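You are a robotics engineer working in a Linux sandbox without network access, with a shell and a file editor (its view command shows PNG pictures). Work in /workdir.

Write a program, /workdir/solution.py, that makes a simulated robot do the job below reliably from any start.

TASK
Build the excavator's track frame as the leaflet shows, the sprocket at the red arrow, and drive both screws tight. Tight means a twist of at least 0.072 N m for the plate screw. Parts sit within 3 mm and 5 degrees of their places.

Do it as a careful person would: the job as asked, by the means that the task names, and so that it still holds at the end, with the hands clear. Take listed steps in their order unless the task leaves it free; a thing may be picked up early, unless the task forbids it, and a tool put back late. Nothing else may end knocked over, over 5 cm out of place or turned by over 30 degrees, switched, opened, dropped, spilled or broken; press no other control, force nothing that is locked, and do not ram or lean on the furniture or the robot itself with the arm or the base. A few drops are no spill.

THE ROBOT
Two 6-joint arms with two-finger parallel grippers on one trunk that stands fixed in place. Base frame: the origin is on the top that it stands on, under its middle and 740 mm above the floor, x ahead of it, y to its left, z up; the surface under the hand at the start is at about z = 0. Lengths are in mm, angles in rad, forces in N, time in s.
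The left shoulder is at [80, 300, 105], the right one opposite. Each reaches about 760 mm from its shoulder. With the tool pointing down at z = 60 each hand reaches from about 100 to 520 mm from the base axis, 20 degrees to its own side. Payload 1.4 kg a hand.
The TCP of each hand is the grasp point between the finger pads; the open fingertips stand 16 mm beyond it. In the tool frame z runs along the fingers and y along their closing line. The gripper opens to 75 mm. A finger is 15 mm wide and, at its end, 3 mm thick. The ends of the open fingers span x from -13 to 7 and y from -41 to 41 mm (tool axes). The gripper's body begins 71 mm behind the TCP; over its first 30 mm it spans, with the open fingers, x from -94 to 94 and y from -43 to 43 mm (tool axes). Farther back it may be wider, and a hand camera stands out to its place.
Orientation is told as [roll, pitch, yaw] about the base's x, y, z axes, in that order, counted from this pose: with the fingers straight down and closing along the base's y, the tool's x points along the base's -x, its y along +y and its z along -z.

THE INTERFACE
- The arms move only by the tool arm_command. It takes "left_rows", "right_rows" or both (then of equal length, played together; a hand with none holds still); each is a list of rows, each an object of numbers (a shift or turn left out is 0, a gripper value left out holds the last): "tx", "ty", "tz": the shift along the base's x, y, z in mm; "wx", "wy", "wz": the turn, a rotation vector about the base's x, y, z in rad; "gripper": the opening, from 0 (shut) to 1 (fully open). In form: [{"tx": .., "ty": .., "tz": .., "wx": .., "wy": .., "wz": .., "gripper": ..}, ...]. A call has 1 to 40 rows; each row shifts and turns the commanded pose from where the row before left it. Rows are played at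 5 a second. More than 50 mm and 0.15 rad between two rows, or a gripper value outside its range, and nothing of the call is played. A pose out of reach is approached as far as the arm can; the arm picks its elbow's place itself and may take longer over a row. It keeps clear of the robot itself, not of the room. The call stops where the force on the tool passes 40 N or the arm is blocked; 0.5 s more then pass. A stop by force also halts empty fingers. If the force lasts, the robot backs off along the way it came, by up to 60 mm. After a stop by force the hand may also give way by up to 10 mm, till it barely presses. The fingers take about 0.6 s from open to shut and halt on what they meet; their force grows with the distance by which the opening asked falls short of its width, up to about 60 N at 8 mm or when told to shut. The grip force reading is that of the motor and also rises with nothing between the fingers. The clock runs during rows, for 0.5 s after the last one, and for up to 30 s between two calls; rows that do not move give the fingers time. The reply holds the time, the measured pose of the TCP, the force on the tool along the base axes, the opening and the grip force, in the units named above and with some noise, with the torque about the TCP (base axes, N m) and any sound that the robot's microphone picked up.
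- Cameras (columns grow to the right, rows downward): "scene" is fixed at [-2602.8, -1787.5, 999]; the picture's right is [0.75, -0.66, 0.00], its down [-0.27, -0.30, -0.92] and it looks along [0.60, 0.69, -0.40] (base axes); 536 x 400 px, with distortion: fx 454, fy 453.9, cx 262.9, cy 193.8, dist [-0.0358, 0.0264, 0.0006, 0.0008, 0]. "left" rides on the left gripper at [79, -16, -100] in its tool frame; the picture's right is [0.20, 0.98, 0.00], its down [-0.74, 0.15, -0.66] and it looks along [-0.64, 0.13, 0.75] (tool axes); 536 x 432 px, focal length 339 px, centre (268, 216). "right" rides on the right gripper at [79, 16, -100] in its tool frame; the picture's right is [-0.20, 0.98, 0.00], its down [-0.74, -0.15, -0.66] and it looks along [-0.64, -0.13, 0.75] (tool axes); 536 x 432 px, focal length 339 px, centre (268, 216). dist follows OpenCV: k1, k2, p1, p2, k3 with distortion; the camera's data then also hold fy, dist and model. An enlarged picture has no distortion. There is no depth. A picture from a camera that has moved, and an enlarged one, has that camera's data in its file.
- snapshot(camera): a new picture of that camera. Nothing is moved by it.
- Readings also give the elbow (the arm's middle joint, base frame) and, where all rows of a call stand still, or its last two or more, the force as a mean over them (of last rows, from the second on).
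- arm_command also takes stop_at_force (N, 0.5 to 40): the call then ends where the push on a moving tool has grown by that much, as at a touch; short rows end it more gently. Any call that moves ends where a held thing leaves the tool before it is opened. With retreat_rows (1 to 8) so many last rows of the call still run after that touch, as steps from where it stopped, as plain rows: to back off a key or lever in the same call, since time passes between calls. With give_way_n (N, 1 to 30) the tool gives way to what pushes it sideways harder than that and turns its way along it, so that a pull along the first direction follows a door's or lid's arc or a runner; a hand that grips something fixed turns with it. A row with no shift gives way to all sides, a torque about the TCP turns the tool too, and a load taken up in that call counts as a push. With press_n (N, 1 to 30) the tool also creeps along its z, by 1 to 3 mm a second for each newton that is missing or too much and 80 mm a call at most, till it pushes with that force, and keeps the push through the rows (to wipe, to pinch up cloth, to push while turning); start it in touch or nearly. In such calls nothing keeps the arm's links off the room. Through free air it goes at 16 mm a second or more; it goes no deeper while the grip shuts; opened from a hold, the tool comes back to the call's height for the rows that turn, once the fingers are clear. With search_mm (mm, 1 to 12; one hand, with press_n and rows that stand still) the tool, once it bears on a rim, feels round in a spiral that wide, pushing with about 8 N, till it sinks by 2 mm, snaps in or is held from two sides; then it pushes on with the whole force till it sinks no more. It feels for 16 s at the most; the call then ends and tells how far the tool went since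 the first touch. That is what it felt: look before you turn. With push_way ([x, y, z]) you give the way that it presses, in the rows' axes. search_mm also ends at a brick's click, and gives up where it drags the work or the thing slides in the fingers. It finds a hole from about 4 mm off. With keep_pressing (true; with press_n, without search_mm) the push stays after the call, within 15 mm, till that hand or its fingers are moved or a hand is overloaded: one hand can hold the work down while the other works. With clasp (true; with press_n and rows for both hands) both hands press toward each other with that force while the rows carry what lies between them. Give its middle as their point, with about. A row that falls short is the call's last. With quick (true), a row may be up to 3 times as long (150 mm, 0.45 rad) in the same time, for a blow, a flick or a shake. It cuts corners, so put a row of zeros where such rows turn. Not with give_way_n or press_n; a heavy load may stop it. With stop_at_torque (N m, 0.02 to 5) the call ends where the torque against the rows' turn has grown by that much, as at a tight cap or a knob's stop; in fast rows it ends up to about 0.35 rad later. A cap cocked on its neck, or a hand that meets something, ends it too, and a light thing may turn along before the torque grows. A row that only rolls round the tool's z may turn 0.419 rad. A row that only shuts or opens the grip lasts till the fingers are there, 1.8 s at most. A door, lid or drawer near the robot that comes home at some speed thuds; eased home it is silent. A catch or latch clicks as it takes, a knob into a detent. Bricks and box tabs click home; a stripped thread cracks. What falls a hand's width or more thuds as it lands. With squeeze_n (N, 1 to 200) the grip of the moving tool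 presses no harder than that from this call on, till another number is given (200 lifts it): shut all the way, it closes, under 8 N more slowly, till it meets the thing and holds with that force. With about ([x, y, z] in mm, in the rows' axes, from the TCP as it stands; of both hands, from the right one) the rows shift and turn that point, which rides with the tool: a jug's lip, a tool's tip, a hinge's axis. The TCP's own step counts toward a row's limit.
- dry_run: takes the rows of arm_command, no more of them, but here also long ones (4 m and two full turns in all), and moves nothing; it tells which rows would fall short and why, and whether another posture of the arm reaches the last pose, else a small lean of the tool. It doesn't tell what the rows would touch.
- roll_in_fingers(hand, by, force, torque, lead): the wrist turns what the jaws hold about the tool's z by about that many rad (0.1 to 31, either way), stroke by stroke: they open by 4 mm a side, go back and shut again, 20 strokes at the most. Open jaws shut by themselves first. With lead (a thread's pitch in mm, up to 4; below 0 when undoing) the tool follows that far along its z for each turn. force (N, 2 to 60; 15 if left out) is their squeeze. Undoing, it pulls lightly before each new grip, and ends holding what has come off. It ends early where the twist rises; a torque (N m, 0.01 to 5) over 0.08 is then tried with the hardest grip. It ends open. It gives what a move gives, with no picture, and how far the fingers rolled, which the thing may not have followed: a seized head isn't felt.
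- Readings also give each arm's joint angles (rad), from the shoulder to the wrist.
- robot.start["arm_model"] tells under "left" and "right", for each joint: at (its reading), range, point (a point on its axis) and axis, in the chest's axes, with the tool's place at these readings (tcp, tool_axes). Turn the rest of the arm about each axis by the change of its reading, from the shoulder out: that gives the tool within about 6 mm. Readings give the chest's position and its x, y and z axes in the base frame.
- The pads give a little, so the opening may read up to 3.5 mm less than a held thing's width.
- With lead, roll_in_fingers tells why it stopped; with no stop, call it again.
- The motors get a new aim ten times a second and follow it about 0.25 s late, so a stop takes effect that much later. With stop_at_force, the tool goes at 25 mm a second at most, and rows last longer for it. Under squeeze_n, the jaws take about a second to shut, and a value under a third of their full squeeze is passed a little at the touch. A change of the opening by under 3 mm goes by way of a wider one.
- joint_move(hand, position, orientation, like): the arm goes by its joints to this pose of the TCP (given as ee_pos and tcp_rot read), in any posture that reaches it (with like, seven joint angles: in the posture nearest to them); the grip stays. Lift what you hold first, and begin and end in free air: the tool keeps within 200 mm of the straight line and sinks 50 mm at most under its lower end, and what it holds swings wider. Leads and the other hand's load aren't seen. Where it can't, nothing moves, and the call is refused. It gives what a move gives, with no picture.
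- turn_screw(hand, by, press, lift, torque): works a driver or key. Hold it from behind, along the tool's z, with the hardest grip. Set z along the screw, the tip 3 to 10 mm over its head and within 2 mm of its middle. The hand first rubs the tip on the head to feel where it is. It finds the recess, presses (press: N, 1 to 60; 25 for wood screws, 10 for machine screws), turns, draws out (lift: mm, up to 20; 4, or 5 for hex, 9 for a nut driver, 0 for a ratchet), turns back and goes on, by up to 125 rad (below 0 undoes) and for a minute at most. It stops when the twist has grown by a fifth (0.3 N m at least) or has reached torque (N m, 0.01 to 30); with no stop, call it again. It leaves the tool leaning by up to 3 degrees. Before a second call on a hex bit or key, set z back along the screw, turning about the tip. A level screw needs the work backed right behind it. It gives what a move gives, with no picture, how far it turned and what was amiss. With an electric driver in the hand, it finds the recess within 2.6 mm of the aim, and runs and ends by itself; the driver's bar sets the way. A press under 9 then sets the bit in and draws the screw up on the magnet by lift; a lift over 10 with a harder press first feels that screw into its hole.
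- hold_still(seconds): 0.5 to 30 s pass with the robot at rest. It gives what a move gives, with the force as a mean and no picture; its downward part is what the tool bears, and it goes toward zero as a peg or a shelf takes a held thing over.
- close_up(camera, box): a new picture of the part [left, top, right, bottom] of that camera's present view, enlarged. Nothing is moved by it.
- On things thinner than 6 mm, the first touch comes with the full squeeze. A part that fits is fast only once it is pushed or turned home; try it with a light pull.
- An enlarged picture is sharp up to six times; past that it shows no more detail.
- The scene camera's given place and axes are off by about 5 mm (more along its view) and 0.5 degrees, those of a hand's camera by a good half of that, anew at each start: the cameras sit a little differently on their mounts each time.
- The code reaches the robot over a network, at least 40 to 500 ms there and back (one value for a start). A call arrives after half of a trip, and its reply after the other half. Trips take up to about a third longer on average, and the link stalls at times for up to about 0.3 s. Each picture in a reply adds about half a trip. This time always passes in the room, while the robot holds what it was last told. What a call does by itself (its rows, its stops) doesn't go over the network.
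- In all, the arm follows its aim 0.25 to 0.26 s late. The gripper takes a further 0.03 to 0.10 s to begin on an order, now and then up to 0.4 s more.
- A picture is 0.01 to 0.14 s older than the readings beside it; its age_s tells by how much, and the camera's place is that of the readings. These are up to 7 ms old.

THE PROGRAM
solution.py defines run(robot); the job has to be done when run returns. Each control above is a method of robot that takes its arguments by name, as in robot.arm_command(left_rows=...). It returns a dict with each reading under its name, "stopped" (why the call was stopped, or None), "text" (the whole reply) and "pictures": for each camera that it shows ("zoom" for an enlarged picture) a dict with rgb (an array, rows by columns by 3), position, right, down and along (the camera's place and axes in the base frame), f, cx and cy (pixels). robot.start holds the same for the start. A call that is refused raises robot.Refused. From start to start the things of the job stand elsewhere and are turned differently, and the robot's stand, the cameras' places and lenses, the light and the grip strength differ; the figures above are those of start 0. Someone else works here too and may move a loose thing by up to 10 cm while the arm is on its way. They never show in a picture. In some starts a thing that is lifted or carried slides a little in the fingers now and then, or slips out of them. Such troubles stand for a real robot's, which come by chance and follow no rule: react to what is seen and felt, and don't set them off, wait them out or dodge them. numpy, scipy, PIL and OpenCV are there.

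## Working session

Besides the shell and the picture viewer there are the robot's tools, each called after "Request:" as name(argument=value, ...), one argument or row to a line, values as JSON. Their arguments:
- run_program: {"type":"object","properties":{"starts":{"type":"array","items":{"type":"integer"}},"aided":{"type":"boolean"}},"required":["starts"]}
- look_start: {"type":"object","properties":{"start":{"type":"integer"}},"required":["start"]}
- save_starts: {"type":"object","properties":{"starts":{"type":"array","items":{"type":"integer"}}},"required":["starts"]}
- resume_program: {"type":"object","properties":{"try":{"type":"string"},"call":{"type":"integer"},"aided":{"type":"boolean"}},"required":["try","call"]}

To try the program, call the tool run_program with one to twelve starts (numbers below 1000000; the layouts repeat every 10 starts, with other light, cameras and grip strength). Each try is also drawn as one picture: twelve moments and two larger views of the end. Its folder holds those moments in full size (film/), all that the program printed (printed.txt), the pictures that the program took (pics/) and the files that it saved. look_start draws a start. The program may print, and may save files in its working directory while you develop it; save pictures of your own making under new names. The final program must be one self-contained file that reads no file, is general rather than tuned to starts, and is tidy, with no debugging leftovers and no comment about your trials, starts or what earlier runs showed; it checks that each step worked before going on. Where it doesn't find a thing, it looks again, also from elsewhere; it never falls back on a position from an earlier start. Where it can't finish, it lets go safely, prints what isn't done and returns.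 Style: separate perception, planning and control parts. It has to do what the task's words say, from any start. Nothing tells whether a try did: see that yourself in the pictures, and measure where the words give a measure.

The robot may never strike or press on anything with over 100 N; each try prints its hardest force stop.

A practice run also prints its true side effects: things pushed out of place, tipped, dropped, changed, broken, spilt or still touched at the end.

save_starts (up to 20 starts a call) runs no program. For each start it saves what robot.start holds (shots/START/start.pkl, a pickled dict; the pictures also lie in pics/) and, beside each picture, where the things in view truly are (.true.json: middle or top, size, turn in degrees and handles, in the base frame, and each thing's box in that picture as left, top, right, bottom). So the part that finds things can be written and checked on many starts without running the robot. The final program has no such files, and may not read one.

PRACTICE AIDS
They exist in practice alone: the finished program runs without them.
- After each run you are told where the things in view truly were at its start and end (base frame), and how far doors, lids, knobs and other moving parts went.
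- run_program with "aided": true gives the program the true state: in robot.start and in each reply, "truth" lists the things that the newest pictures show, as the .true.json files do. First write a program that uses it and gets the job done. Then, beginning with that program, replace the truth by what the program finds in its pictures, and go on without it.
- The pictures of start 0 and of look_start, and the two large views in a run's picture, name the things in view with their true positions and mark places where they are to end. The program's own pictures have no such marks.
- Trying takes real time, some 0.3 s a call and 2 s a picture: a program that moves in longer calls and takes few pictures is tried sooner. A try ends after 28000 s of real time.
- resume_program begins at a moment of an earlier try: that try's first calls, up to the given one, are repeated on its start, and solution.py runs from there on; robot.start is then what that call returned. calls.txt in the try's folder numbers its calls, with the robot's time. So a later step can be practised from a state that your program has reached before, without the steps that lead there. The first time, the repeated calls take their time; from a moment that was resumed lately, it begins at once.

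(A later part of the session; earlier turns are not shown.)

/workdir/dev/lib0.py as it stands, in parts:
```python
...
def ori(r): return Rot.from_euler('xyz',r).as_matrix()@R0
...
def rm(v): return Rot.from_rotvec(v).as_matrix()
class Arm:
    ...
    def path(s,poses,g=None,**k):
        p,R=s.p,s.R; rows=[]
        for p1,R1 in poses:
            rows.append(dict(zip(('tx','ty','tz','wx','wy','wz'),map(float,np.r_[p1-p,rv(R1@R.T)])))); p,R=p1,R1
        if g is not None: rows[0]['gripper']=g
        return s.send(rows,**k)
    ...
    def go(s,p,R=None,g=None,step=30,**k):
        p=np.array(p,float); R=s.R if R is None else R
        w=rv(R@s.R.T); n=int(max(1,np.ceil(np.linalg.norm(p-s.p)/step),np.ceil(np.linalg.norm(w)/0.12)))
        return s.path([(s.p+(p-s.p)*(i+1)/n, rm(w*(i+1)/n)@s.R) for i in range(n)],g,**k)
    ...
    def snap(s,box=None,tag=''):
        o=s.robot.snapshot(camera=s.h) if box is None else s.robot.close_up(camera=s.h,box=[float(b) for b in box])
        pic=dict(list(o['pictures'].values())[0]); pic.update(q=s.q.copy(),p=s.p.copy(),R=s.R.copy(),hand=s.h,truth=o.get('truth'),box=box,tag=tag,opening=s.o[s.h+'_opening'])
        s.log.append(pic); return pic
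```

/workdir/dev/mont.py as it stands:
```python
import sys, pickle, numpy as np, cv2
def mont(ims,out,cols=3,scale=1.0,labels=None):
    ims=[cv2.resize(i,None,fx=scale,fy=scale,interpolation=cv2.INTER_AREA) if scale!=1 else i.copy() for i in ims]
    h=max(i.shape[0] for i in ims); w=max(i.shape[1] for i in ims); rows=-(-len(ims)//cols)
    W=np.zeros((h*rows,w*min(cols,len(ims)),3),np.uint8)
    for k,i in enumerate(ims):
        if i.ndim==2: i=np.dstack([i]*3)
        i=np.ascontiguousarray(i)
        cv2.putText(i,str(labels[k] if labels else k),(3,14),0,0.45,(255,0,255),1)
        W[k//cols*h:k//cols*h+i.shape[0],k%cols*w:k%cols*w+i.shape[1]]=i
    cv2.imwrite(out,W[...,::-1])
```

Request:
run_program(
  starts=[1,2,3,4,5,6,7,8,9],
  aided=true,
)

```text
start 1: the program ran to its end; ended at 27 s after 22 calls; force stops 0; side effects: none; picture: runs/005_start1/film.png
truly, at the start (base frame, mm): track frame middle [286.0, -166.0, 18.0], turned -48.0 degrees; idler wheel middle [367.0, -391.0, 10.0], turned 122.0 degrees; track roller middle [502.0, -364.0, 12.0], turned -162.0 degrees; side plate middle [393.0, -31.0, 16.0], turned -55.0 degrees; plate screw middle [545.0, -101.0, 8.0], turned -57.0 degrees; plate screw middle [465.0, -228.0, 8.0], turned 77.0 degrees; box of shims middle [326.0, 393.0, 25.0], turned -43.0 degrees; screw block middle [513.0, -187.0, 10.0], turned -45.0 degrees; box of track bolts middle [225.0, 483.0, 29.0], turned -44.0 degrees; way bar (green end pushed in: it drives in; red: o middle [637.0, -254.0, 108.0], slid to 5.0 (shut -5.0, open 5.0); electric cross screwdriver middle [640.0, -250.0, 159.0], turned -28.0 degrees; electric cross screwdriver shaft middle [640.0, -249.0, 55.0], turned to -0.0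 degrees (shut 0.0, open 360.0); tool block middle [677.0, -268.0, 35.0], turned -28.0 degrees; cross screwdriver middle [714.0, -287.0, 101.0], turned -28.0 degrees; track frame leaflet middle [571.0, 96.0, 133.0], turned -44.0 degrees
truly, at the end (base frame, mm): track frame middle [286.0, -166.0, 18.0], turned -48.0 degrees; axle bush middle [250.0, -7.0, 12.0], turned 5.0 degrees; drive sprocket middle [138.0, 25.0, 10.0], turned -61.0 degrees; idler wheel middle [367.0, -391.0, 10.0], turned 122.0 degrees; track roller middle [271.0, 120.0, 12.0], turned -126.0 degrees; carrier roller middle [240.0, 49.0, 12.0], turned -27.0 degrees; side plate middle [393.0, -31.0, 16.0], turned -55.0 degrees; box of shims middle [326.0, 393.0, 25.0], turned -43.0 degrees; box of track bolts middle [225.0, 483.0, 29.0], turned -44.0 degrees; track frame leaflet middle [571.0, 96.0, 133.0], turned -44.0 degrees
truly, parts that move: way bar (green end pushed in: it drives in; red: o slides from -5 (shut) to 5 (open) mm: 5 at the start, 5 to 5 on the way, 5 at the end; electric cross screwdriver shaft turns from 0 (shut) to 360 (open) degrees: -0 at the start, -0 to -0 on the way, -0 at the end
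real 22.575361490249634

start 2: the program ran to its end; ended at 30 s after 22 calls; force stops 0; side effects: none; picture: runs/005_start2/film.png
truly, at the start (base frame, mm): track frame middle [301.0, -142.0, 18.0], turned 141.0 degrees; axle bush middle [282.0, 185.0, 12.0], turned 131.0 degrees; idler wheel middle [571.0, -475.0, 10.0], turned 10.0 degrees; track roller middle [320.0, -441.0, 12.0], turned 144.0 degrees; track roller middle [374.0, -396.0, 12.0], turned -57.0 degrees; side plate middle [355.0, -63.0, 16.0], turned -45.0 degrees; plate screw middle [449.0, -193.0, 8.0], turned 60.0 degrees; box of shims middle [326.0, 393.0, 25.0], turned -43.0 degrees; screw block middle [513.0, -187.0, 10.0], turned -45.0 degrees; box of track bolts middle [225.0, 483.0, 29.0], turned -44.0 degrees; way bar (green end pushed in: it drives in; red: o middle [628.0, -284.0, 108.0], slid to 5.0 (shut -5.0, open 5.0); electric cross screwdriver middle [629.0, -280.0, 159.0], turned -19.0 degrees; electric cross screwdriver shaft middle [629.0, -279.0, 55.0], turned to -0.0 degrees (shut 0.0, open 360.0); tool block middle [669.0, -292.0, 35.0], turned -19.0 degrees; cross screwdriver middle [708.0, -306.0, 101.0], turned -19.0 degrees; track frame leaflet middle [610.0, 49.0, 133.0], turned -45.0 degrees
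truly, at the end (base frame, mm): track frame middle [301.0, -142.0, 18.0], turned 141.0 degrees; axle bush middle [282.0, 185.0, 12.0], turned 131.0 degrees; drive sprocket middle [206.0, 63.0, 10.0], turned 103.0 degrees; idler wheel middle [571.0, -475.0, 10.0], turned 10.0 degrees; track roller middle [123.0, 85.0, 12.0], turned -128.0 degrees; track roller middle [323.0, 104.0, 12.0], turned 58.0 degrees; side plate middle [355.0, -63.0, 16.0], turned -45.0 degrees; plate screw middle [457.0, -60.0, 8.0], turned 166.0 degrees; box of shims middle [326.0, 393.0, 25.0], turned -43.0 degrees; box of track bolts middle [225.0, 483.0, 29.0], turned -44.0 degrees
truly, parts that move: way bar (green end pushed in: it drives in; red: o slides from -5 (shut) to 5 (open) mm: 5 at the start, 5 to 5 on the way, 5 at the end; electric cross screwdriver shaft turns from 0 (shut) to 360 (open) degrees: -0 at the start, -0 to -0 on the way, -0 at the end
real 26.06253933906555

start 3: the program ran to its end; ended at 28 s after 22 calls; force stops 0; side effects: none; picture: runs/005_start3/film.png
truly, at the start (base frame, mm): track frame middle [165.0, -121.0, 18.0], turned 178.0 degrees; axle bush middle [425.0, 212.0, 12.0], turned 149.0 degrees; idler wheel middle [245.0, -333.0, 10.0], turned -88.0 degrees; track roller middle [453.0, 110.0, 12.0], turned -39.0 degrees; side plate middle [443.0, -76.0, 16.0], turned -84.0 degrees; plate screw middle [482.0, -324.0, 20.0], turned -88.0 degrees; screw block middle [482.0, -304.0, 10.0], turned -88.0 degrees; way bar (green end pushed in: it drives in; red: o middle [502.0, -423.0, 108.0], slid to 5.0 (shut -5.0, open 5.0); electric cross screwdriver middle [506.0, -421.0, 159.0], turned -73.0 degrees;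 tool block middle [520.0, -461.0, 35.0], turned -73.0 degrees; cross screwdriver middle [532.0, -500.0, 101.0], turned -73.0 degrees; box of track bolts middle [700.0, 383.0, 29.0], turned -89.0 degrees; box of shims middle [708.0, 247.0, 25.0], turned -88.0 degrees; track frame leaflet middle [664.0, -97.0, 133.0], turned -86.0 degrees
truly, at the end (base frame, mm): track frame middle [165.0, -121.0, 18.0], turned 178.0 degrees; axle bush middle [425.0, 212.0, 12.0], turned 149.0 degrees; drive sprocket middle [306.0, 52.0, 10.0], turned -125.0 degrees; idler wheel middle [245.0, -333.0, 10.0], turned -88.0 degrees; track roller middle [343.0, 252.0, 12.0], turned 120.0 degrees; track roller middle [453.0, 110.0, 12.0], turned -39.0 degrees; carrier roller middle [348.0, 117.0, 12.0], turned 5.0 degrees; side plate middle [443.0, -76.0, 16.0], turned -84.0 degrees
truly, parts that move: way bar (green end pushed in: it drives in; red: o slides from -5 (shut) to 5 (open) mm: 5 at the start, 5 to 5 on the way, 5 at the end; electric cross screwdriver shaft turns from 0 (shut) to 360 (open) degrees: -0 at the start, -0 to -0 on the way, -0 at the end
real 23.15280318260193

start 4: the program ran to its end; ended at 26 s after 22 calls; force stops 0; side effects: none; picture: runs/005_start4/film.png
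truly, at the start (base frame, mm): track frame middle [286.0, -125.0, 18.0], turned -86.0 degrees; idler wheel middle [160.0, -406.0, 10.0], turned -133.0 degrees; track roller middle [502.0, 137.0, 12.0], turned 169.0 degrees; track roller middle [373.0, -136.0, 12.0], turned 15.0 degrees; side plate middle [445.0, -31.0, 16.0], turned -89.0 degrees; plate screw middle [502.0, -187.0, 8.0], turned -64.0 degrees; plate screw middle [370.0, -253.0, 8.0], turned 21.0 degrees; screw block middle [430.0, -295.0, 10.0], turned -90.0 degrees; way bar (green end pushed in: it drives in; red: o middle [422.0, -425.0, 108.0], slid to 5.0 (shut -5.0, open 5.0); electric cross screwdriver middle [427.0, -427.0, 159.0], turned -109.0 degrees; electric cross screwdriver shaft middle [427.0, -427.0, 55.0], turned to -0.0 degrees (shut 0.0, open 360.0); tool block middle [414.0, -467.0, 35.0], turned -109.0 degrees; cross screwdriver middle [401.0, -506.0, 101.0], turned -109.0 degrees; box of track bolts middle [700.0, 383.0, 29.0], turned -89.0 degrees; box of shims middle [708.0, 247.0, 25.0], turned -88.0 degrees; track frame leaflet middle [647.0, -58.0, 133.0], turned -88.0 degrees
truly, at the end (base frame, mm): track frame middle [286.0, -125.0, 18.0], turned -86.0 degrees; drive sprocket middle [257.0, 117.0, 10.0], turned -105.0 degrees; idler wheel middle [160.0, -406.0, 10.0], turned -133.0 degrees; track roller middle [325.0, 190.0, 12.0], turned 153.0 degrees; track roller middle [502.0, 137.0, 12.0], turned 169.0 degrees; side plate middle [445.0, -31.0, 16.0], turned -89.0 degrees
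truly, parts that move: way bar (green end pushed in: it drives in; red: o slides from -5 (shut) to 5 (open) mm: 5 at the start, 5 to 5 on the way, 5 at the end; electric cross screwdriver shaft turns from 0 (shut) to 360 (open) degrees: -0 at the start, -0 to -0 on the way, -0 at the end
real 22.641332387924194

start 5: the program ran to its end; ended at 29 s after 22 calls; force stops 0; side effects: none; picture: runs/005_start5/film.png
truly, at the start (base frame, mm): track frame middle [35.0, -124.0, 18.0], turned 175.0 degrees; side plate middle [265.0, -63.0, 16.0], turned -93.0 degrees; plate screw middle [348.0, -279.0, 8.0], turned 124.0 degrees; plate screw middle [355.0, -380.0, 8.0], turned 179.0 degrees; track frame leaflet middle [499.0, -153.0, 133.0], turned -96.0 degrees; screw block middle [280.0, -295.0, 10.0], turned -90.0 degrees; box of shims middle [558.0, 247.0, 25.0], turned -88.0 degrees; box of track bolts middle [550.0, 383.0, 29.0], turned -89.0 degrees; electric cross screwdriver middle [207.0, -445.0, 159.0], turned -65.0 degrees; tool block middle [225.0, -482.0, 35.0], turned -65.0 degrees; cross screwdriver middle [243.0, -520.0, 101.0], turned -65.0 degrees
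truly, at the end (base frame, mm): track frame middle [35.0, -124.0, 18.0], turned 175.0 degrees; axle bush middle [-64.0, 56.0, 12.0], turned 50.0 degrees; axle bush middle [69.0, 132.0, 12.0], turned -142.0 degrees; drive sprocket middle [132.0, 27.0, 10.0], turned 165.0 degrees; idler wheel middle [158.0, -281.0, 10.0], turned 49.0 degrees; track roller middle [316.0, 129.0, 12.0], turned 151.0 degrees; track roller middle [189.0, 206.0, 12.0], turned -93.0 degrees; side plate middle [265.0, -63.0, 16.0], turned -93.0 degrees; box of track bolts middle [550.0, 383.0, 29.0], turned -89.0 degrees; box of shims middle [558.0, 247.0, 25.0], turned -88.0 degrees
truly, parts that move: way bar (green end pushed in: it drives in; red: o slides from -5 (shut) to 5 (open) mm: 5 at the start, 5 to 5 on the way, 5 at the end
real 23.509031534194946

start 6: the program ran to its end; ended at 28 s after 22 calls; force stops 0; side effects: none; picture: runs/005_start6/film.png
truly, at the start (base frame, mm): track frame middle [218.0, -154.0, 18.0], turned 162.0 degrees; axle bush middle [442.0, 271.0, 12.0], turned 84.0 degrees; drive sprocket middle [188.0, -20.0, 10.0], turned -5.0 degrees; idler wheel middle [404.0, -470.0, 10.0], turned -37.0 degrees; side plate middle [409.0, -37.0, 16.0], turned -93.0 degrees; plate screw middle [430.0, -268.0, 20.0], turned -98.0 degrees; plate screw middle [477.0, -241.0, 8.0], turned 90.0 degrees; screw block middle [428.0, -288.0, 10.0], turned -98.0 degrees; way bar (green end pushed in: it drives in; red: o middle [549.0, -359.0, 108.0], slid to 5.0 (shut -5.0, open 5.0); electric cross screwdriver middle [553.0, -360.0, 159.0], turned -108.0 degrees; electric cross screwdriver shaft middle [554.0, -360.0, 55.0], turned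 to -0.0 degrees (shut 0.0, open 360.0); cross screwdriver middle [529.0, -440.0, 101.0], turned -108.0 degrees; tool block middle [541.0, -400.0, 35.0], turned -108.0 degrees; box of shims middle [708.0, 297.0, 25.0], turned -88.0 degrees; box of track bolts middle [700.0, 433.0, 29.0], turned -89.0 degrees; track frame leaflet middle [662.0, -30.0, 133.0], turned -88.0 degrees
truly, at the end (base frame, mm): track frame middle [218.0, -154.0, 18.0], turned 162.0 degrees; axle bush middle [442.0, 271.0, 12.0], turned 84.0 degrees; axle bush middle [235.0, 128.0, 12.0], turned 73.0 degrees; drive sprocket middle [188.0, -20.0, 10.0], turned -5.0 degrees; idler wheel middle [404.0, -470.0, 10.0], turned -37.0 degrees; track roller middle [334.0, 237.0, 12.0], turned -11.0 degrees; carrier roller middle [483.0, 16.0, 12.0], turned -177.0 degrees; side plate middle [409.0, -37.0, 16.0], turned -93.0 degrees
truly, parts that move: way bar (green end pushed in: it drives in; red: o slides from -5 (shut) to 5 (open) mm: 5 at the start, 5 to 5 on the way, 5 at the end; electric cross screwdriver shaft turns from 0 (shut) to 360 (open) degrees: -0 at the start, -0 to -0 on the way, -0 at the end
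real 23.998340606689453

start 7: the program ran to its end; ended at 27 s after 22 calls; force stops 0; side effects: none; picture: runs/005_start7/film.png
truly, at the start (base frame, mm): track frame middle [287.0, -234.0, 18.0], turned -104.0 degrees; idler wheel middle [140.0, -491.0, 10.0], turned -134.0 degrees; carrier roller middle [374.0, -203.0, 12.0], turned 67.0 degrees; side plate middle [427.0, -185.0, 16.0], turned -90.0 degrees; plate screw middle [482.0, -304.0, 8.0], turned 100.0 degrees; plate screw middle [502.0, -330.0, 8.0], turned -45.0 degrees; screw block middle [430.0, -395.0, 10.0], turned -90.0 degrees; plate rest middle [427.0, -185.0, 7.0], turned -90.0 degrees; track frame leaflet middle [668.0, -263.0, 133.0], turned -92.0 degrees; electric cross screwdriver middle [498.0, -555.0, 159.0], turned -112.0 degrees; box of track bolts middle [700.0, 283.0, 29.0], turned -89.0 degrees; tool block middle [483.0, -595.0, 35.0], turned -112.0 degrees; cross screwdriver middle [467.0, -633.0, 101.0], turned -112.0 degrees; box of shims middle [708.0, 147.0, 25.0], turned -88.0 degrees
truly, at the end (base frame, mm): track frame middle [287.0, -234.0, 18.0], turned -104.0 degrees; axle bush middle [471.0, -21.0, 12.0], turned -174.0 degrees; drive sprocket middle [346.0, 142.0, 10.0], turned 148.0 degrees; idler wheel middle [140.0, -491.0, 10.0], turned -134.0 degrees; track roller middle [163.0, 45.0, 12.0], turned -6.0 degrees; track roller middle [368.0, -15.0, 12.0], turned 69.0 degrees; side plate middle [427.0, -185.0, 16.0], turned -90.0 degrees
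truly, parts that move: way bar (green end pushed in: it drives in; red: o slides from -5 (shut) to 5 (open) mm: 5 at the start, 5 to 5 on the way, 5 at the end; electric cross screwdriver shaft turns from 0 (shut) to 360 (open) degrees: -0 at the start, -0 to -0 on the way, -0 at the end
real 24.745831966400146

start 8: the program ran to its end; ended at 26 s after 22 calls; force stops 0; side effects: none; picture: runs/005_start8/film.png
truly, at the start (base frame, mm): track frame middle [327.0, -184.0, 18.0], turned 134.0 degrees; idler wheel middle [224.0, -236.0, 10.0], turned -29.0 degrees; track roller middle [577.0, -385.0, 12.0], turned -164.0 degrees; track roller middle [522.0, -367.0, 12.0], turned 62.0 degrees; side plate middle [338.0, -10.0, 16.0], turned -45.0 degrees; plate screw middle [395.0, -164.0, 8.0], turned 152.0 degrees; plate screw middle [472.0, -248.0, 8.0], turned 40.0 degrees; box of shims middle [326.0, 393.0, 25.0], turned -43.0 degrees; screw block middle [513.0, -187.0, 10.0], turned -45.0 degrees; box of track bolts middle [225.0, 483.0, 29.0], turned -44.0 degrees; way bar (green end pushed in: it drives in; red: o middle [649.0, -253.0, 108.0], slid to 5.0 (shut -5.0, open 5.0); electric cross screwdriver middle [652.0, -250.0, 159.0], turned -46.0 degrees; electric cross screwdriver shaft middle [653.0, -249.0, 55.0], turned to -0.0 degrees (shut 0.0, open 360.0); tool block middle [682.0, -279.0, 35.0], turned -46.0 degrees; cross screwdriver middle [711.0, -309.0, 101.0], turned -46.0 degrees; track frame leaflet middle [510.0, 48.0, 133.0], turned -51.0 degrees
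truly, at the end (base frame, mm): track frame middle [327.0, -184.0, 18.0], turned 134.0 degrees; drive sprocket middle [131.0, 25.0, 10.0], turned -172.0 degrees; idler wheel middle [224.0, -236.0, 10.0], turned -29.0 degrees; track roller middle [33.0, -147.0, 12.0], turned 154.0 degrees; track roller middle [245.0, 217.0, 12.0], turned -29.0 degrees; side plate middle [338.0, -10.0, 16.0], turned -45.0 degrees; box of shims middle [326.0, 393.0, 25.0], turned -43.0 degrees; box of track bolts middle [225.0, 483.0, 29.0], turned -44.0 degrees; track frame leaflet middle [510.0, 48.0, 133.0], turned -51.0 degrees
truly, parts that move: way bar (green end pushed in: it drives in; red: o slides from -5 (shut) to 5 (open) mm: 5 at the start, 5 to 5 on the way, 5 at the end; electric cross screwdriver shaft turns from 0 (shut) to 360 (open) degrees: -0 at the start, -0 to -0 on the way, -0 at the end
real 21.811559200286865

start 9: the program ran to its end; ended at 25 s after 22 calls; force stops 0; side effects: none; picture: runs/005_start9/film.png
truly, at the start (base frame, mm): track frame middle [272.0, -118.0, 18.0], turned 125.0 degrees; idler wheel middle [240.0, -368.0, 10.0], turned 5.0 degrees; track roller middle [381.0, -311.0, 12.0], turned 87.0 degrees; carrier roller middle [526.0, -351.0, 12.0], turned -80.0 degrees; side plate middle [371.0, 8.0, 16.0], turned -47.0 degrees; plate screw middle [539.0, -103.0, 8.0], turned 75.0 degrees; box of shims middle [326.0, 393.0, 25.0], turned -43.0 degrees; screw block middle [513.0, -187.0, 10.0], turned -45.0 degrees; electric cross screwdriver middle [646.0, -293.0, 159.0], turned -15.0 degrees; box of track bolts middle [225.0, 483.0, 29.0], turned -44.0 degrees; electric cross screwdriver shaft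 middle [646.0, -293.0, 55.0], turned to -0.0 degrees (shut 0.0, open 360.0); tool block middle [687.0, -303.0, 35.0], turned -15.0 degrees; track frame leaflet middle [524.0, 92.0, 133.0], turned -43.0 degrees; cross screwdriver middle [727.0, -314.0, 101.0], turned -15.0 degrees
truly, at the end (base frame, mm): track frame middle [272.0, -118.0, 18.0], turned 125.0 degrees; axle bush middle [275.0, 9.0, 12.0], turned 159.0 degrees; drive sprocket middle [117.0, 23.0, 10.0], turned 7.0 degrees; idler wheel middle [240.0, -368.0, 10.0], turned 5.0 degrees; track roller middle [59.0, 174.0, 12.0], turned 118.0 degrees; track roller middle [221.0, 159.0, 12.0], turned 119.0 degrees; carrier roller middle [34.0, -121.0, 12.0], turned -59.0 degrees; side plate middle [371.0, 8.0, 16.0], turned -47.0 degrees; box of shims middle [326.0, 393.0, 25.0], turned -43.0 degrees; box of track bolts middle [225.0, 483.0, 29.0], turned -44.0 degrees; track frame leaflet middle [524.0, 92.0, 133.0], turned -43.0 degrees
truly, parts that move: electric cross screwdriver shaft turns from 0 (shut) to 360 (open) degrees: -0 at the start, -0 to -0 on the way, -0 at the end; way bar (green end pushed in: it drives in; red: o slides from -5 (shut) to 5 (open) mm: 5 at the start, 5 to 5 on the way, 5 at the end
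real 20.950546503067017
```

```bash
ls /workdir/runs
```

```text
002_start1
003_start0
004_start0
005_start1
005_start2
005_start3
005_start4
005_start5
005_start6
005_start7
005_start8
005_start9
```

```bash
cd /workdir/dev; cat > lay.py <<'EOF'
from mont import *
import json
ims=[]; allT={}
for i in range(10):
    d=pickle.load(open(f'../runs/{"004" if i==0 else "005"}_start{i}/log.pkl','rb'))
    seen={}
    for tr in [d['start']['truth']]+[p['truth'] for p in d['pics']]:
        for t in tr: seen[(t['name'],tuple(t['centre']))]=t
    allT[i]=list(seen.values())
    im=np.full((380,480,3),255,np.uint8); k=0.38
    P=lambda x,y:(int(215-y*k),int(310-x*k))
    for y in (300,-300):
        cv2.circle(im,P(60,y),int(40*k),(0,0,0),-1); cv2.circle(im,P(60,y),int(450*k),(200,200,200),1)
    cv2.circle(im,P(0,0),int(45*k),(0,0,0),-1)
    cnt={}
    for t in seen.values():
        if 'size' not in t: continue
        cnt[t['name']]=cnt.get(t['name'],0)+1
        c={'track frame':(90,90,120),'side plate':(230,180,0),'axle bush':(200,100,0),'track roller':(0,0,0),'carrier roller':(0,160,160),'plate screw':(255,0,0),'idler wheel':(230,180,0),'drive sprocket':(0,0,0),'electric cross screwdriver':(0,0,255),'cross screwdriver':(255,0,0)}.get(t['name'],(150,120,90))
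        x,y,_=t['centre']; a=np.radians(t['yaw']); u=np.array([np.cos(a),np.sin(a)])*t['size'][0]/2; v=np.array([-np.sin(a),np.cos(a)])*t['size'][1]/2
        if abs(t['size'][0]-t['size'][1])<5: cv2.circle(im,P(x,y),max(2,int(t['size'][0]/2*k)),c,-1)
        else:
            cv2.polylines(im,[np.array([P(*(np.array([x,y])+s*u+w*v)) for s,w in((1,1),(1,-1),(-1,-1),(-1,1))])],True,c,2)
            if t['name'] in('track frame','side plate'): cv2.circle(im,P(*(np.array([x,y])-0.8*u)),3,(255,0,0),-1)
    print(i,[cnt.get(n,0) for n in ('axle bush','track roller','carrier roller','plate screw','idler wheel','drive sprocket')], set(cnt)-{'axle bush','track roller','carrier roller','plate screw','idler wheel','drive sprocket','track frame','side plate','plate rest','screw block','tool block','cross screwdriver','electric cross screwdriver','track frame leaflet','box of shims','box of track bolts'})
    ims.append(im)
pickle.dump(allT,open('layouts.pkl','wb'))
mont(ims,'../pics/a.png',4,0.85)
EOF
python3 lay.py
```

```text
0 [2, 4, 2, 2, 1, 1] set()
1 [2, 4, 2, 2, 1, 1] set()
2 [2, 4, 2, 2, 1, 1] set()
3 [2, 4, 2, 2, 1, 1] set()
4 [2, 4, 2, 2, 1, 1] set()
5 [2, 4, 2, 2, 1, 1] set()
6 [2, 3, 2, 2, 1, 1] set()
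7 [2, 4, 2, 2, 1, 1] set()
8 [2, 4, 2, 2, 1, 1] set()
9 [2, 4, 2, 2, 1, 1] set()
```

View /workdir/pics/a.png

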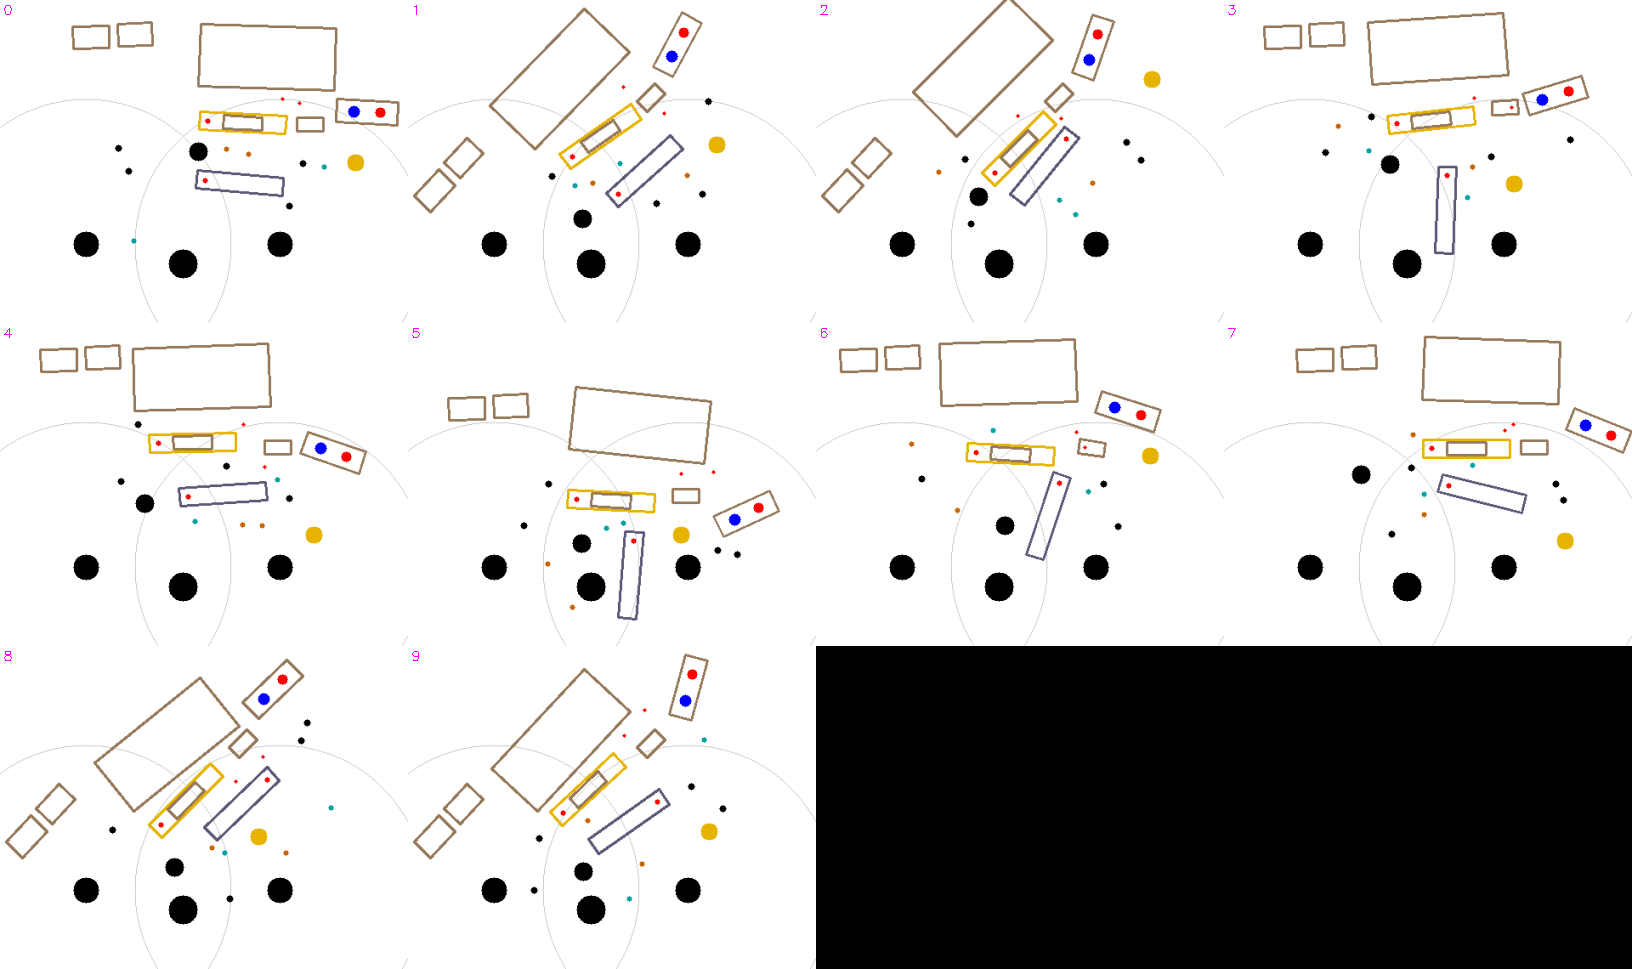

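```bash
cd /workdir/dev; cat > truecam.py <<'EOF'
from lib0 import *
import itertools
def corners(t):
    a=np.radians(t['yaw']); Rz=rm([0,0,a])
    return np.array([Rz@(np.array(s)*t['size']/2)+t['centre'] for s in itertools.product((-1,1),repeat=3)])
def camR(p): return np.array([p['right'],p['down'],p['along']]).T
def proj(X,C,R,p):
    Y=(X-C)@R
    return Y[:,:2]/Y[:,2:]*p['f']+[p['cx'],p['cy']]
def fit(p,names=('axle bush','track roller','carrier roller','plate screw','idler wheel','drive sprocket','screw block','plate rest','tool block','box of shims','box of track bolts','track frame','side plate')):
    ts=[t for t in p['truth'] if 'box' in t and t['name'] in names]
    H,W=p['rgb'].shape[:2]
    C0=np.array(p['position']); Rc=camR(p)
    def res(x):
        r=[]
        for t in ts:
            u=proj(corners(t),C0+x[:3],rm(x[3:6])@Rc,p); b=np.array(t['box'],float)
            e=np.r_[u.min(0),u.max(0)]-b
            r+=list(e[(b>0)&(b<[W,H,W,H])])
        return np.r_[r,x[:3]/30,x[3:]/0.1]
    r=least_squares(res,np.zeros(6),loss='soft_l1')
    return C0+r.x[:3],rm(r.x[3:])@Rc,r.x,r.fun[:-6],len(ts)
if __name__=='__main__':
  for i in (0,1,4):
    d=pickle.load(open(f'../runs/{"004" if i==0 else "005"}_start{i}/log.pkl','rb'))
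    for p in d['pics']:
        C,R,x,f,n=fit(p)
        print(i,p['hand'],p['q'][0],n,x[:3].round(1),np.degrees(x[3:]).round(2),np.sqrt(np.mean(f**2)).round(2), np.degrees(p['R'].T@x[3:]).round(2))
EOF
python3 truecam.py
```

```text
0 left 1.1 0 [0. 0. 0.] [0. 0. 0.] nan [0. 0. 0.]
0 left 0.593 0 [0. 0. 0.] [0. 0. 0.] nan [0. 0. 0.]
0 left 0.054 0 [0. 0. 0.] [0. 0. 0.] nan [0. 0. 0.]
0 left -0.499 0 [0. 0. 0.] [0. 0. 0.] nan [0. 0. 0.]
0 right -1.604 0 [0. 0. 0.] [0. 0. 0.] nan [0. 0. 0.]
0 right -1.07 0 [0. 0. 0.] [0. 0. 0.] nan [0. 0. 0.]
0 right -0.476 0 [0. 0. 0.] [0. 0. 0.] nan [0. 0. 0.]
0 right 0.042 0 [0. 0. 0.] [0. 0. 0.] nan [0. 0. 0.]
0 right 0.59 0 [0. 0. 0.] [0. 0. 0.] nan [0. 0. 0.]
0 right 1.103 0 [0. 0. 0.] [0. 0. 0.] nan [0. 0. 0.]
1 left 1.094 0 [0. 0. 0.] [0. 0. 0.] nan [0. 0. 0.]
1 left 0.599 0 [0. 0. 0.] [0. 0. 0.] nan [0. 0. 0.]
1 left 0.059 0 [0. 0. 0.] [0. 0. 0.] nan [0. 0. 0.]
1 left -0.503 0 [0. 0. 0.] [0. 0. 0.] nan [0. 0. 0.]
1 right -1.595 0 [0. 0. 0.] [0. 0. 0.] nan [0. 0. 0.]
1 right -1.061 0 [0. 0. 0.] [0. 0. 0.] nan [0. 0. 0.]
1 right -0.489 0 [0. 0. 0.] [0. 0. 0.] nan [0. 0. 0.]
1 right 0.038 0 [0. 0. 0.] [0. 0. 0.] nan [0. 0. 0.]
1 right 0.599 0 [0. 0. 0.] [0. 0. 0.] nan [0. 0. 0.]
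1 right 1.089 0 [0. 0. 0.] [0. 0. 0.] nan [0. 0. 0.]
4 left 1.103 0 [0. 0. 0.] [0. 0. 0.] nan [0. 0. 0.]
4 left 0.585 0 [0. 0. 0.] [0. 0. 0.] nan [0. 0. 0.]
4 left 0.044 0 [0. 0. 0.] [0. 0. 0.] nan [0. 0. 0.]
4 left -0.49 0 [0. 0. 0.] [0. 0. 0.] nan [0. 0. 0.]
4 right -1.618 0 [0. 0. 0.] [0. 0. 0.] nan [0. 0. 0.]
4 right -1.052 0 [0. 0. 0.] [0. 0. 0.] nan [0. 0. 0.]
4 right -0.508 0 [0. 0. 0.] [0. 0. 0.] nan [0. 0. 0.]
4 right 0.051 0 [0. 0. 0.] [0. 0. 0.] nan [0. 0. 0.]
4 right 0.588 0 [0. 0. 0.] [0. 0. 0.] nan [0. 0. 0.]
4 right 1.091 0 [0. 0. 0.] [0. 0. 0.] nan [0. 0. 0.]
numpy/_core/fromnumeric.py:3860: RuntimeWarning: Mean of empty slice.
  return _methods._mean(a, axis=axis, dtype=dtype,
numpy/_core/_methods.py:144: RuntimeWarning: invalid value encountered in scalar divide
  ret = ret.dtype.type(ret / rcount)
```

```bash
cd /workdir/dev; ls ../runs/004_start0/pics | head -12; cat > t2.py <<'EOF'
from truecam import *
from mont import *
ims=[]
for i,ks in ((0,(1,5,6)),(2,(1,6,7)),(5,(0,6,9)),(8,(2,6,7))):
    d=pickle.load(open(f'../runs/{"004" if i==0 else "005"}_start{i}/log.pkl','rb'))
    for k in ks:
        p=d['pics'][k]; im=p['rgb'].copy()
        for t in p['truth']:
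            if 'size' in t and t['size'][0]<70:
                u=proj(np.array([t['centre']]),p['position'],camR(p),p)[0]
                cv2.drawMarker(im,(int(u[0]),int(u[1])),(255,0,0),0,7)
        ims.append(im[:340])
mont(ims,'../pics/a.png',3,1)
EOF
python3 t2.py
```

```text
000_left.json
000_left.png
000_right.json
000_right.png
000_scene.json
000_scene.png
005_left.json
005_left.png
007_left.json
007_left.png
009_left.json
009_left.png
```

View /workdir/pics/a.png

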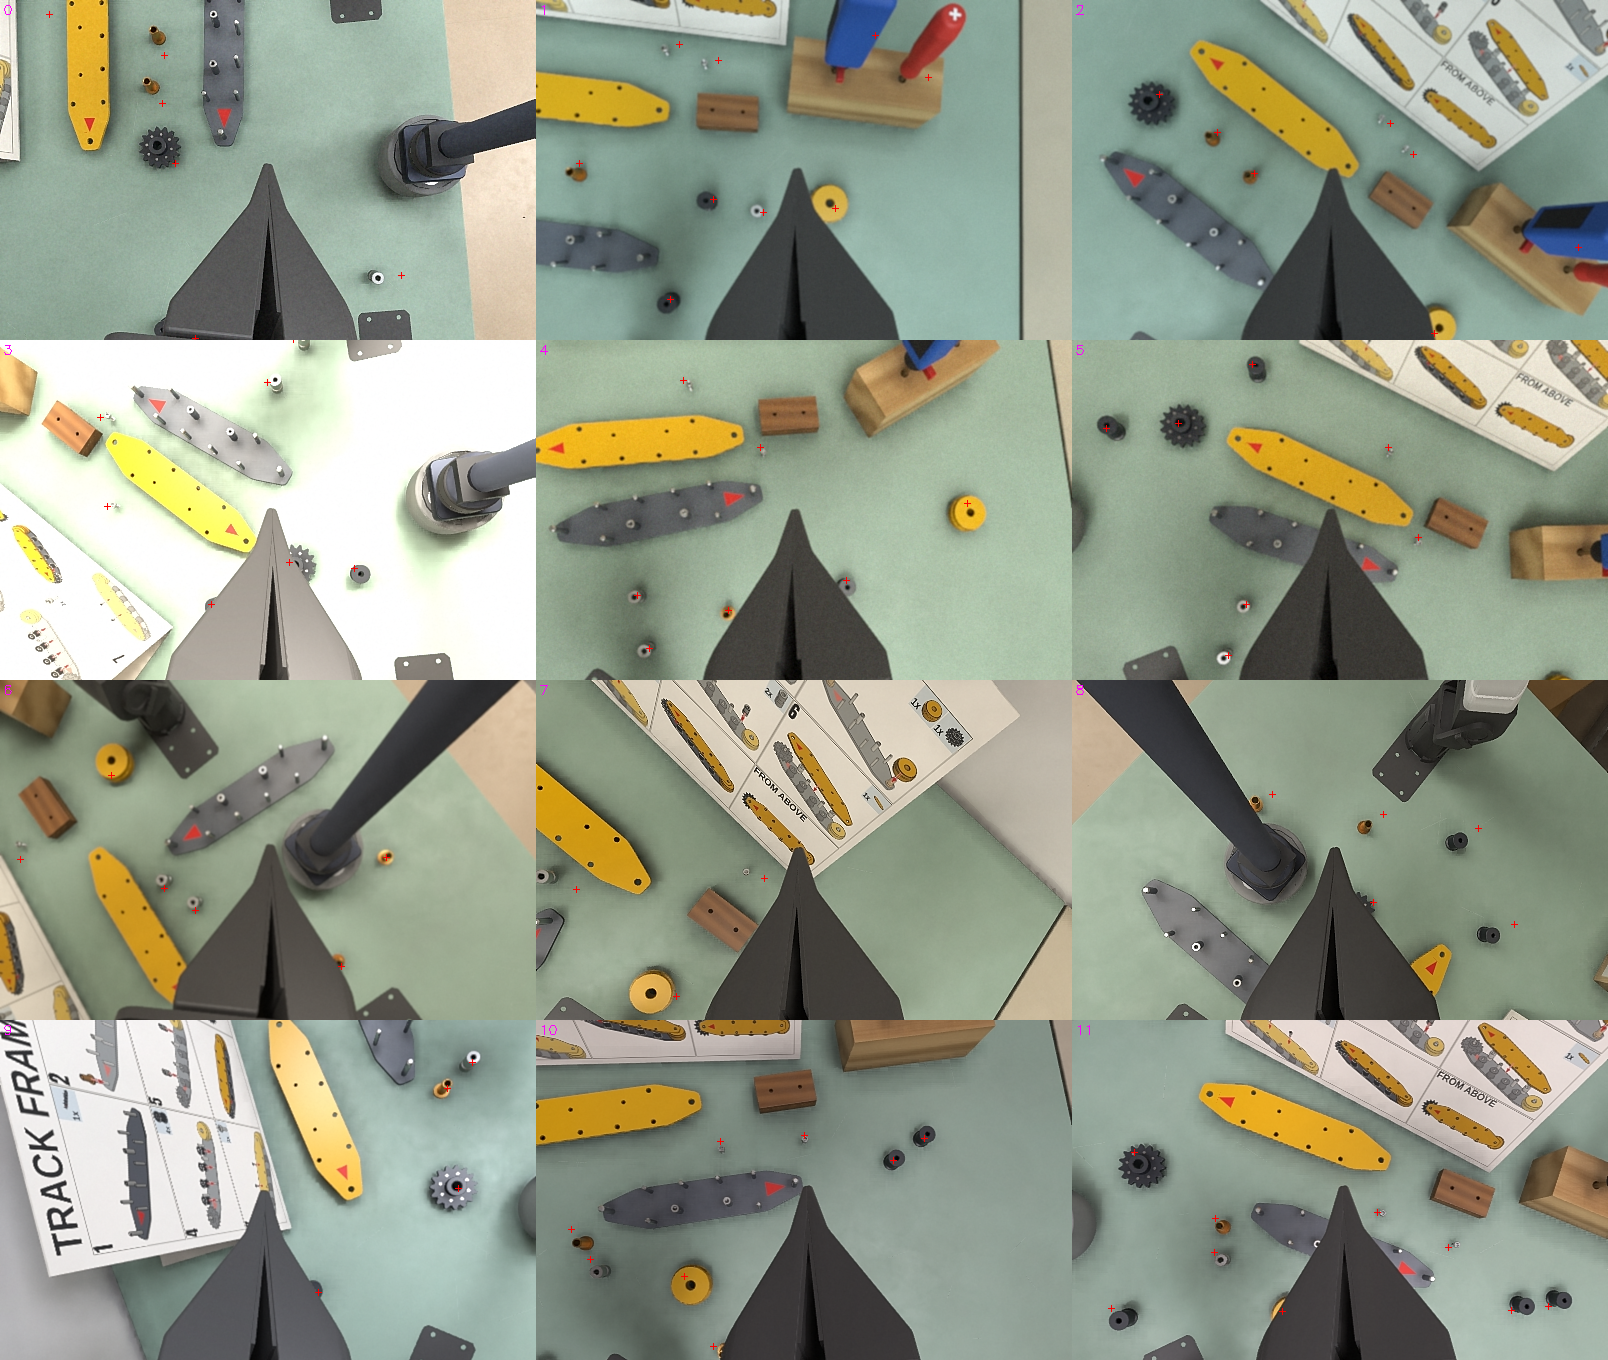

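```bash
cd /workdir; cat >> dev/lib0.py <<'EOF'
def camR(p): return np.array([p['right'],p['down'],p['along']]).T
def proj(X,p):
    Y=(np.atleast_2d(X)-p['position'])@camR(p)
    return Y[:,:2]/Y[:,2:]*p['f']+[p['cx'],p['cy']]
def zbox(u,z):
    w,h=536/z/2,432/z/2
    x=np.clip(u[0],w,536-w); y=np.clip(u[1],h,432-h)
    return [x-w,y-h,x+w,y+h]
def azim(A,p): return np.arctan2(p[1]-A.pt[0][1],p[0]-A.pt[0][0])
def tilted(yaw,tilt,az):
    return rm(np.array([np.sin(az),-np.cos(az),0])*tilt)@ori([0,0,yaw])
EOF
cat > solution.py <<'EOF'
import sys; sys.path.insert(0,'/workdir/dev')
from lib0 import *
def run(robot):
    t0=time.time()
    A=Arm(robot,'right')
    for name,p,z,t in (('screw',(495,-361,8),6,0.25),('track',(309,-372,12),4,0),('carrier',(298,-438,12),4,0),('idler',(312,-535,10),2.5,0),('bush',(339,-205,12),4,0),('sprocket',(347,-49,10),2.5,0)):
        p=np.array(p,float); az=azim(A,p); R=tilted(az,t,az)
        A.go([A.p[0],A.p[1],90]); A.go([p[0]-30*np.cos(az),p[1]-30*np.sin(az),90],R); A.go(p+[0,0,35],R)
        pic=A.snap(); u=proj(p,pic)[0]; A.snap(zbox(u,z),name)
    A.go([A.p[0],A.p[1],120])
    # frame views
    for p,yaw in (((260,-90,100),0.3),((260,-177,100),0),((250,-260,100),0),((248,-177,100),1.4),((248,-177,100),-1.2)):
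        A.go(p,ori([0,0,yaw])); A.snap(); A.snap([110,0,400,234],'frame')
    A.go([340,-400,130],ori([0,0,-0.5]))
    for tilt,p in ((0.7,(330,-440,160)),(1.1,(360,-460,170))):
        A.go(p,tilted(-0.5,tilt,-0.5)); pic=A.snap(); A.snap(zbox(proj([470,-529,120],pic)[0],2),'driver')
    o=robot.close_up(camera='scene',box=[410,85,500,165]); A.log.append(o['pictures']['zoom'])
    pickle.dump(dict(start=robot.start,pics=A.log),open('log.pkl','wb'))
    print('real',time.time()-t0)
EOF
```

```text
(no output)
```

Request:
run_program(
  starts=[10],
  aided=true,
)

```text
start 10: the program ran to its end; ended at 76 s after 54 calls; force stops 0; side effects: none; picture: runs/006_start10/film.png
truly, at the start (base frame, mm): track frame middle [248.0, -177.0, 18.0], turned -95.0 degrees; idler wheel middle [312.0, -535.0, 10.0], turned -172.0 degrees; side plate middle [435.0, -186.0, 16.0], turned -93.0 degrees; plate screw middle [510.0, -309.0, 8.0], turned 112.0 degrees; plate screw middle [495.0, -361.0, 8.0], turned 136.0 degrees; screw block middle [430.0, -395.0, 10.0], turned -90.0 degrees; plate rest middle [435.0, -186.0, 7.0], turned -93.0 degrees; track frame leaflet middle [638.0, -263.0, 133.0], turned -92.0 degrees; electric cross screwdriver middle [470.0, -529.0, 159.0], turned -93.0 degrees; tool block middle [468.0, -571.0, 35.0], turned -93.0 degrees; box of track bolts middle [700.0, 283.0, 29.0], turned -89.0 degrees; cross screwdriver middle [466.0, -612.0, 101.0], turned -93.0 degrees; box of shims middle [708.0, 147.0, 25.0], turned -88.0 degrees
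truly, at the end (base frame, mm): track frame middle [248.0, -177.0, 18.0], turned -95.0 degrees; idler wheel middle [312.0, -535.0, 10.0], turned -172.0 degrees; side plate middle [435.0, -186.0, 16.0], turned -93.0 degrees; electric cross screwdriver middle [470.0, -529.0, 159.0], turned -93.0 degrees; way bar (green end pushed in: it drives in; red: o middle [465.0, -529.0, 108.0], slid to 5.0 (shut -5.0, open 5.0); electric cross screwdriver shaft middle [470.0, -529.0, 55.0], turned to -0.0 degrees (shut 0.0, open 360.0); cross screwdriver middle [466.0, -612.0, 101.0], turned -93.0 degrees; screw block middle [430.0, -395.0, 10.0], turned -90.0 degrees; tool block middle [468.0, -571.0, 35.0], turned -93.0 degrees; box of track bolts middle [700.0, 283.0, 29.0], turned -89.0 degrees; track frame leaflet middle [638.0, -263.0, 133.0], turned -92.0 degrees; box of shims middle [708.0, 147.0, 25.0], turned -88.0 degrees
truly, parts that move: way bar (green end pushed in: it drives in; red: o slides from -5 (shut) to 5 (open) mm: 5 at the start, 5 to 5 on the way, 5 at the end; electric cross screwdriver shaft turns from 0 (shut) to 360 (open) degrees: -0 at the start, -0 to -0 on the way, -0 at the end
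real 50.60109090805054
```

```bash
cd /workdir/dev; python3 -c "
from mont import *
d=pickle.load(open('../runs/006_start10/log.pkl','rb'))
ps=[p for p in d['pics'] if p.get('tag','x')]
mont([p['rgb'] for p in ps[:6]],'../pics/a.png',3,1)
mont([p['rgb'] for p in ps[6:]],'../pics/b.png',3,1)
"
```

```text
(no output)
```

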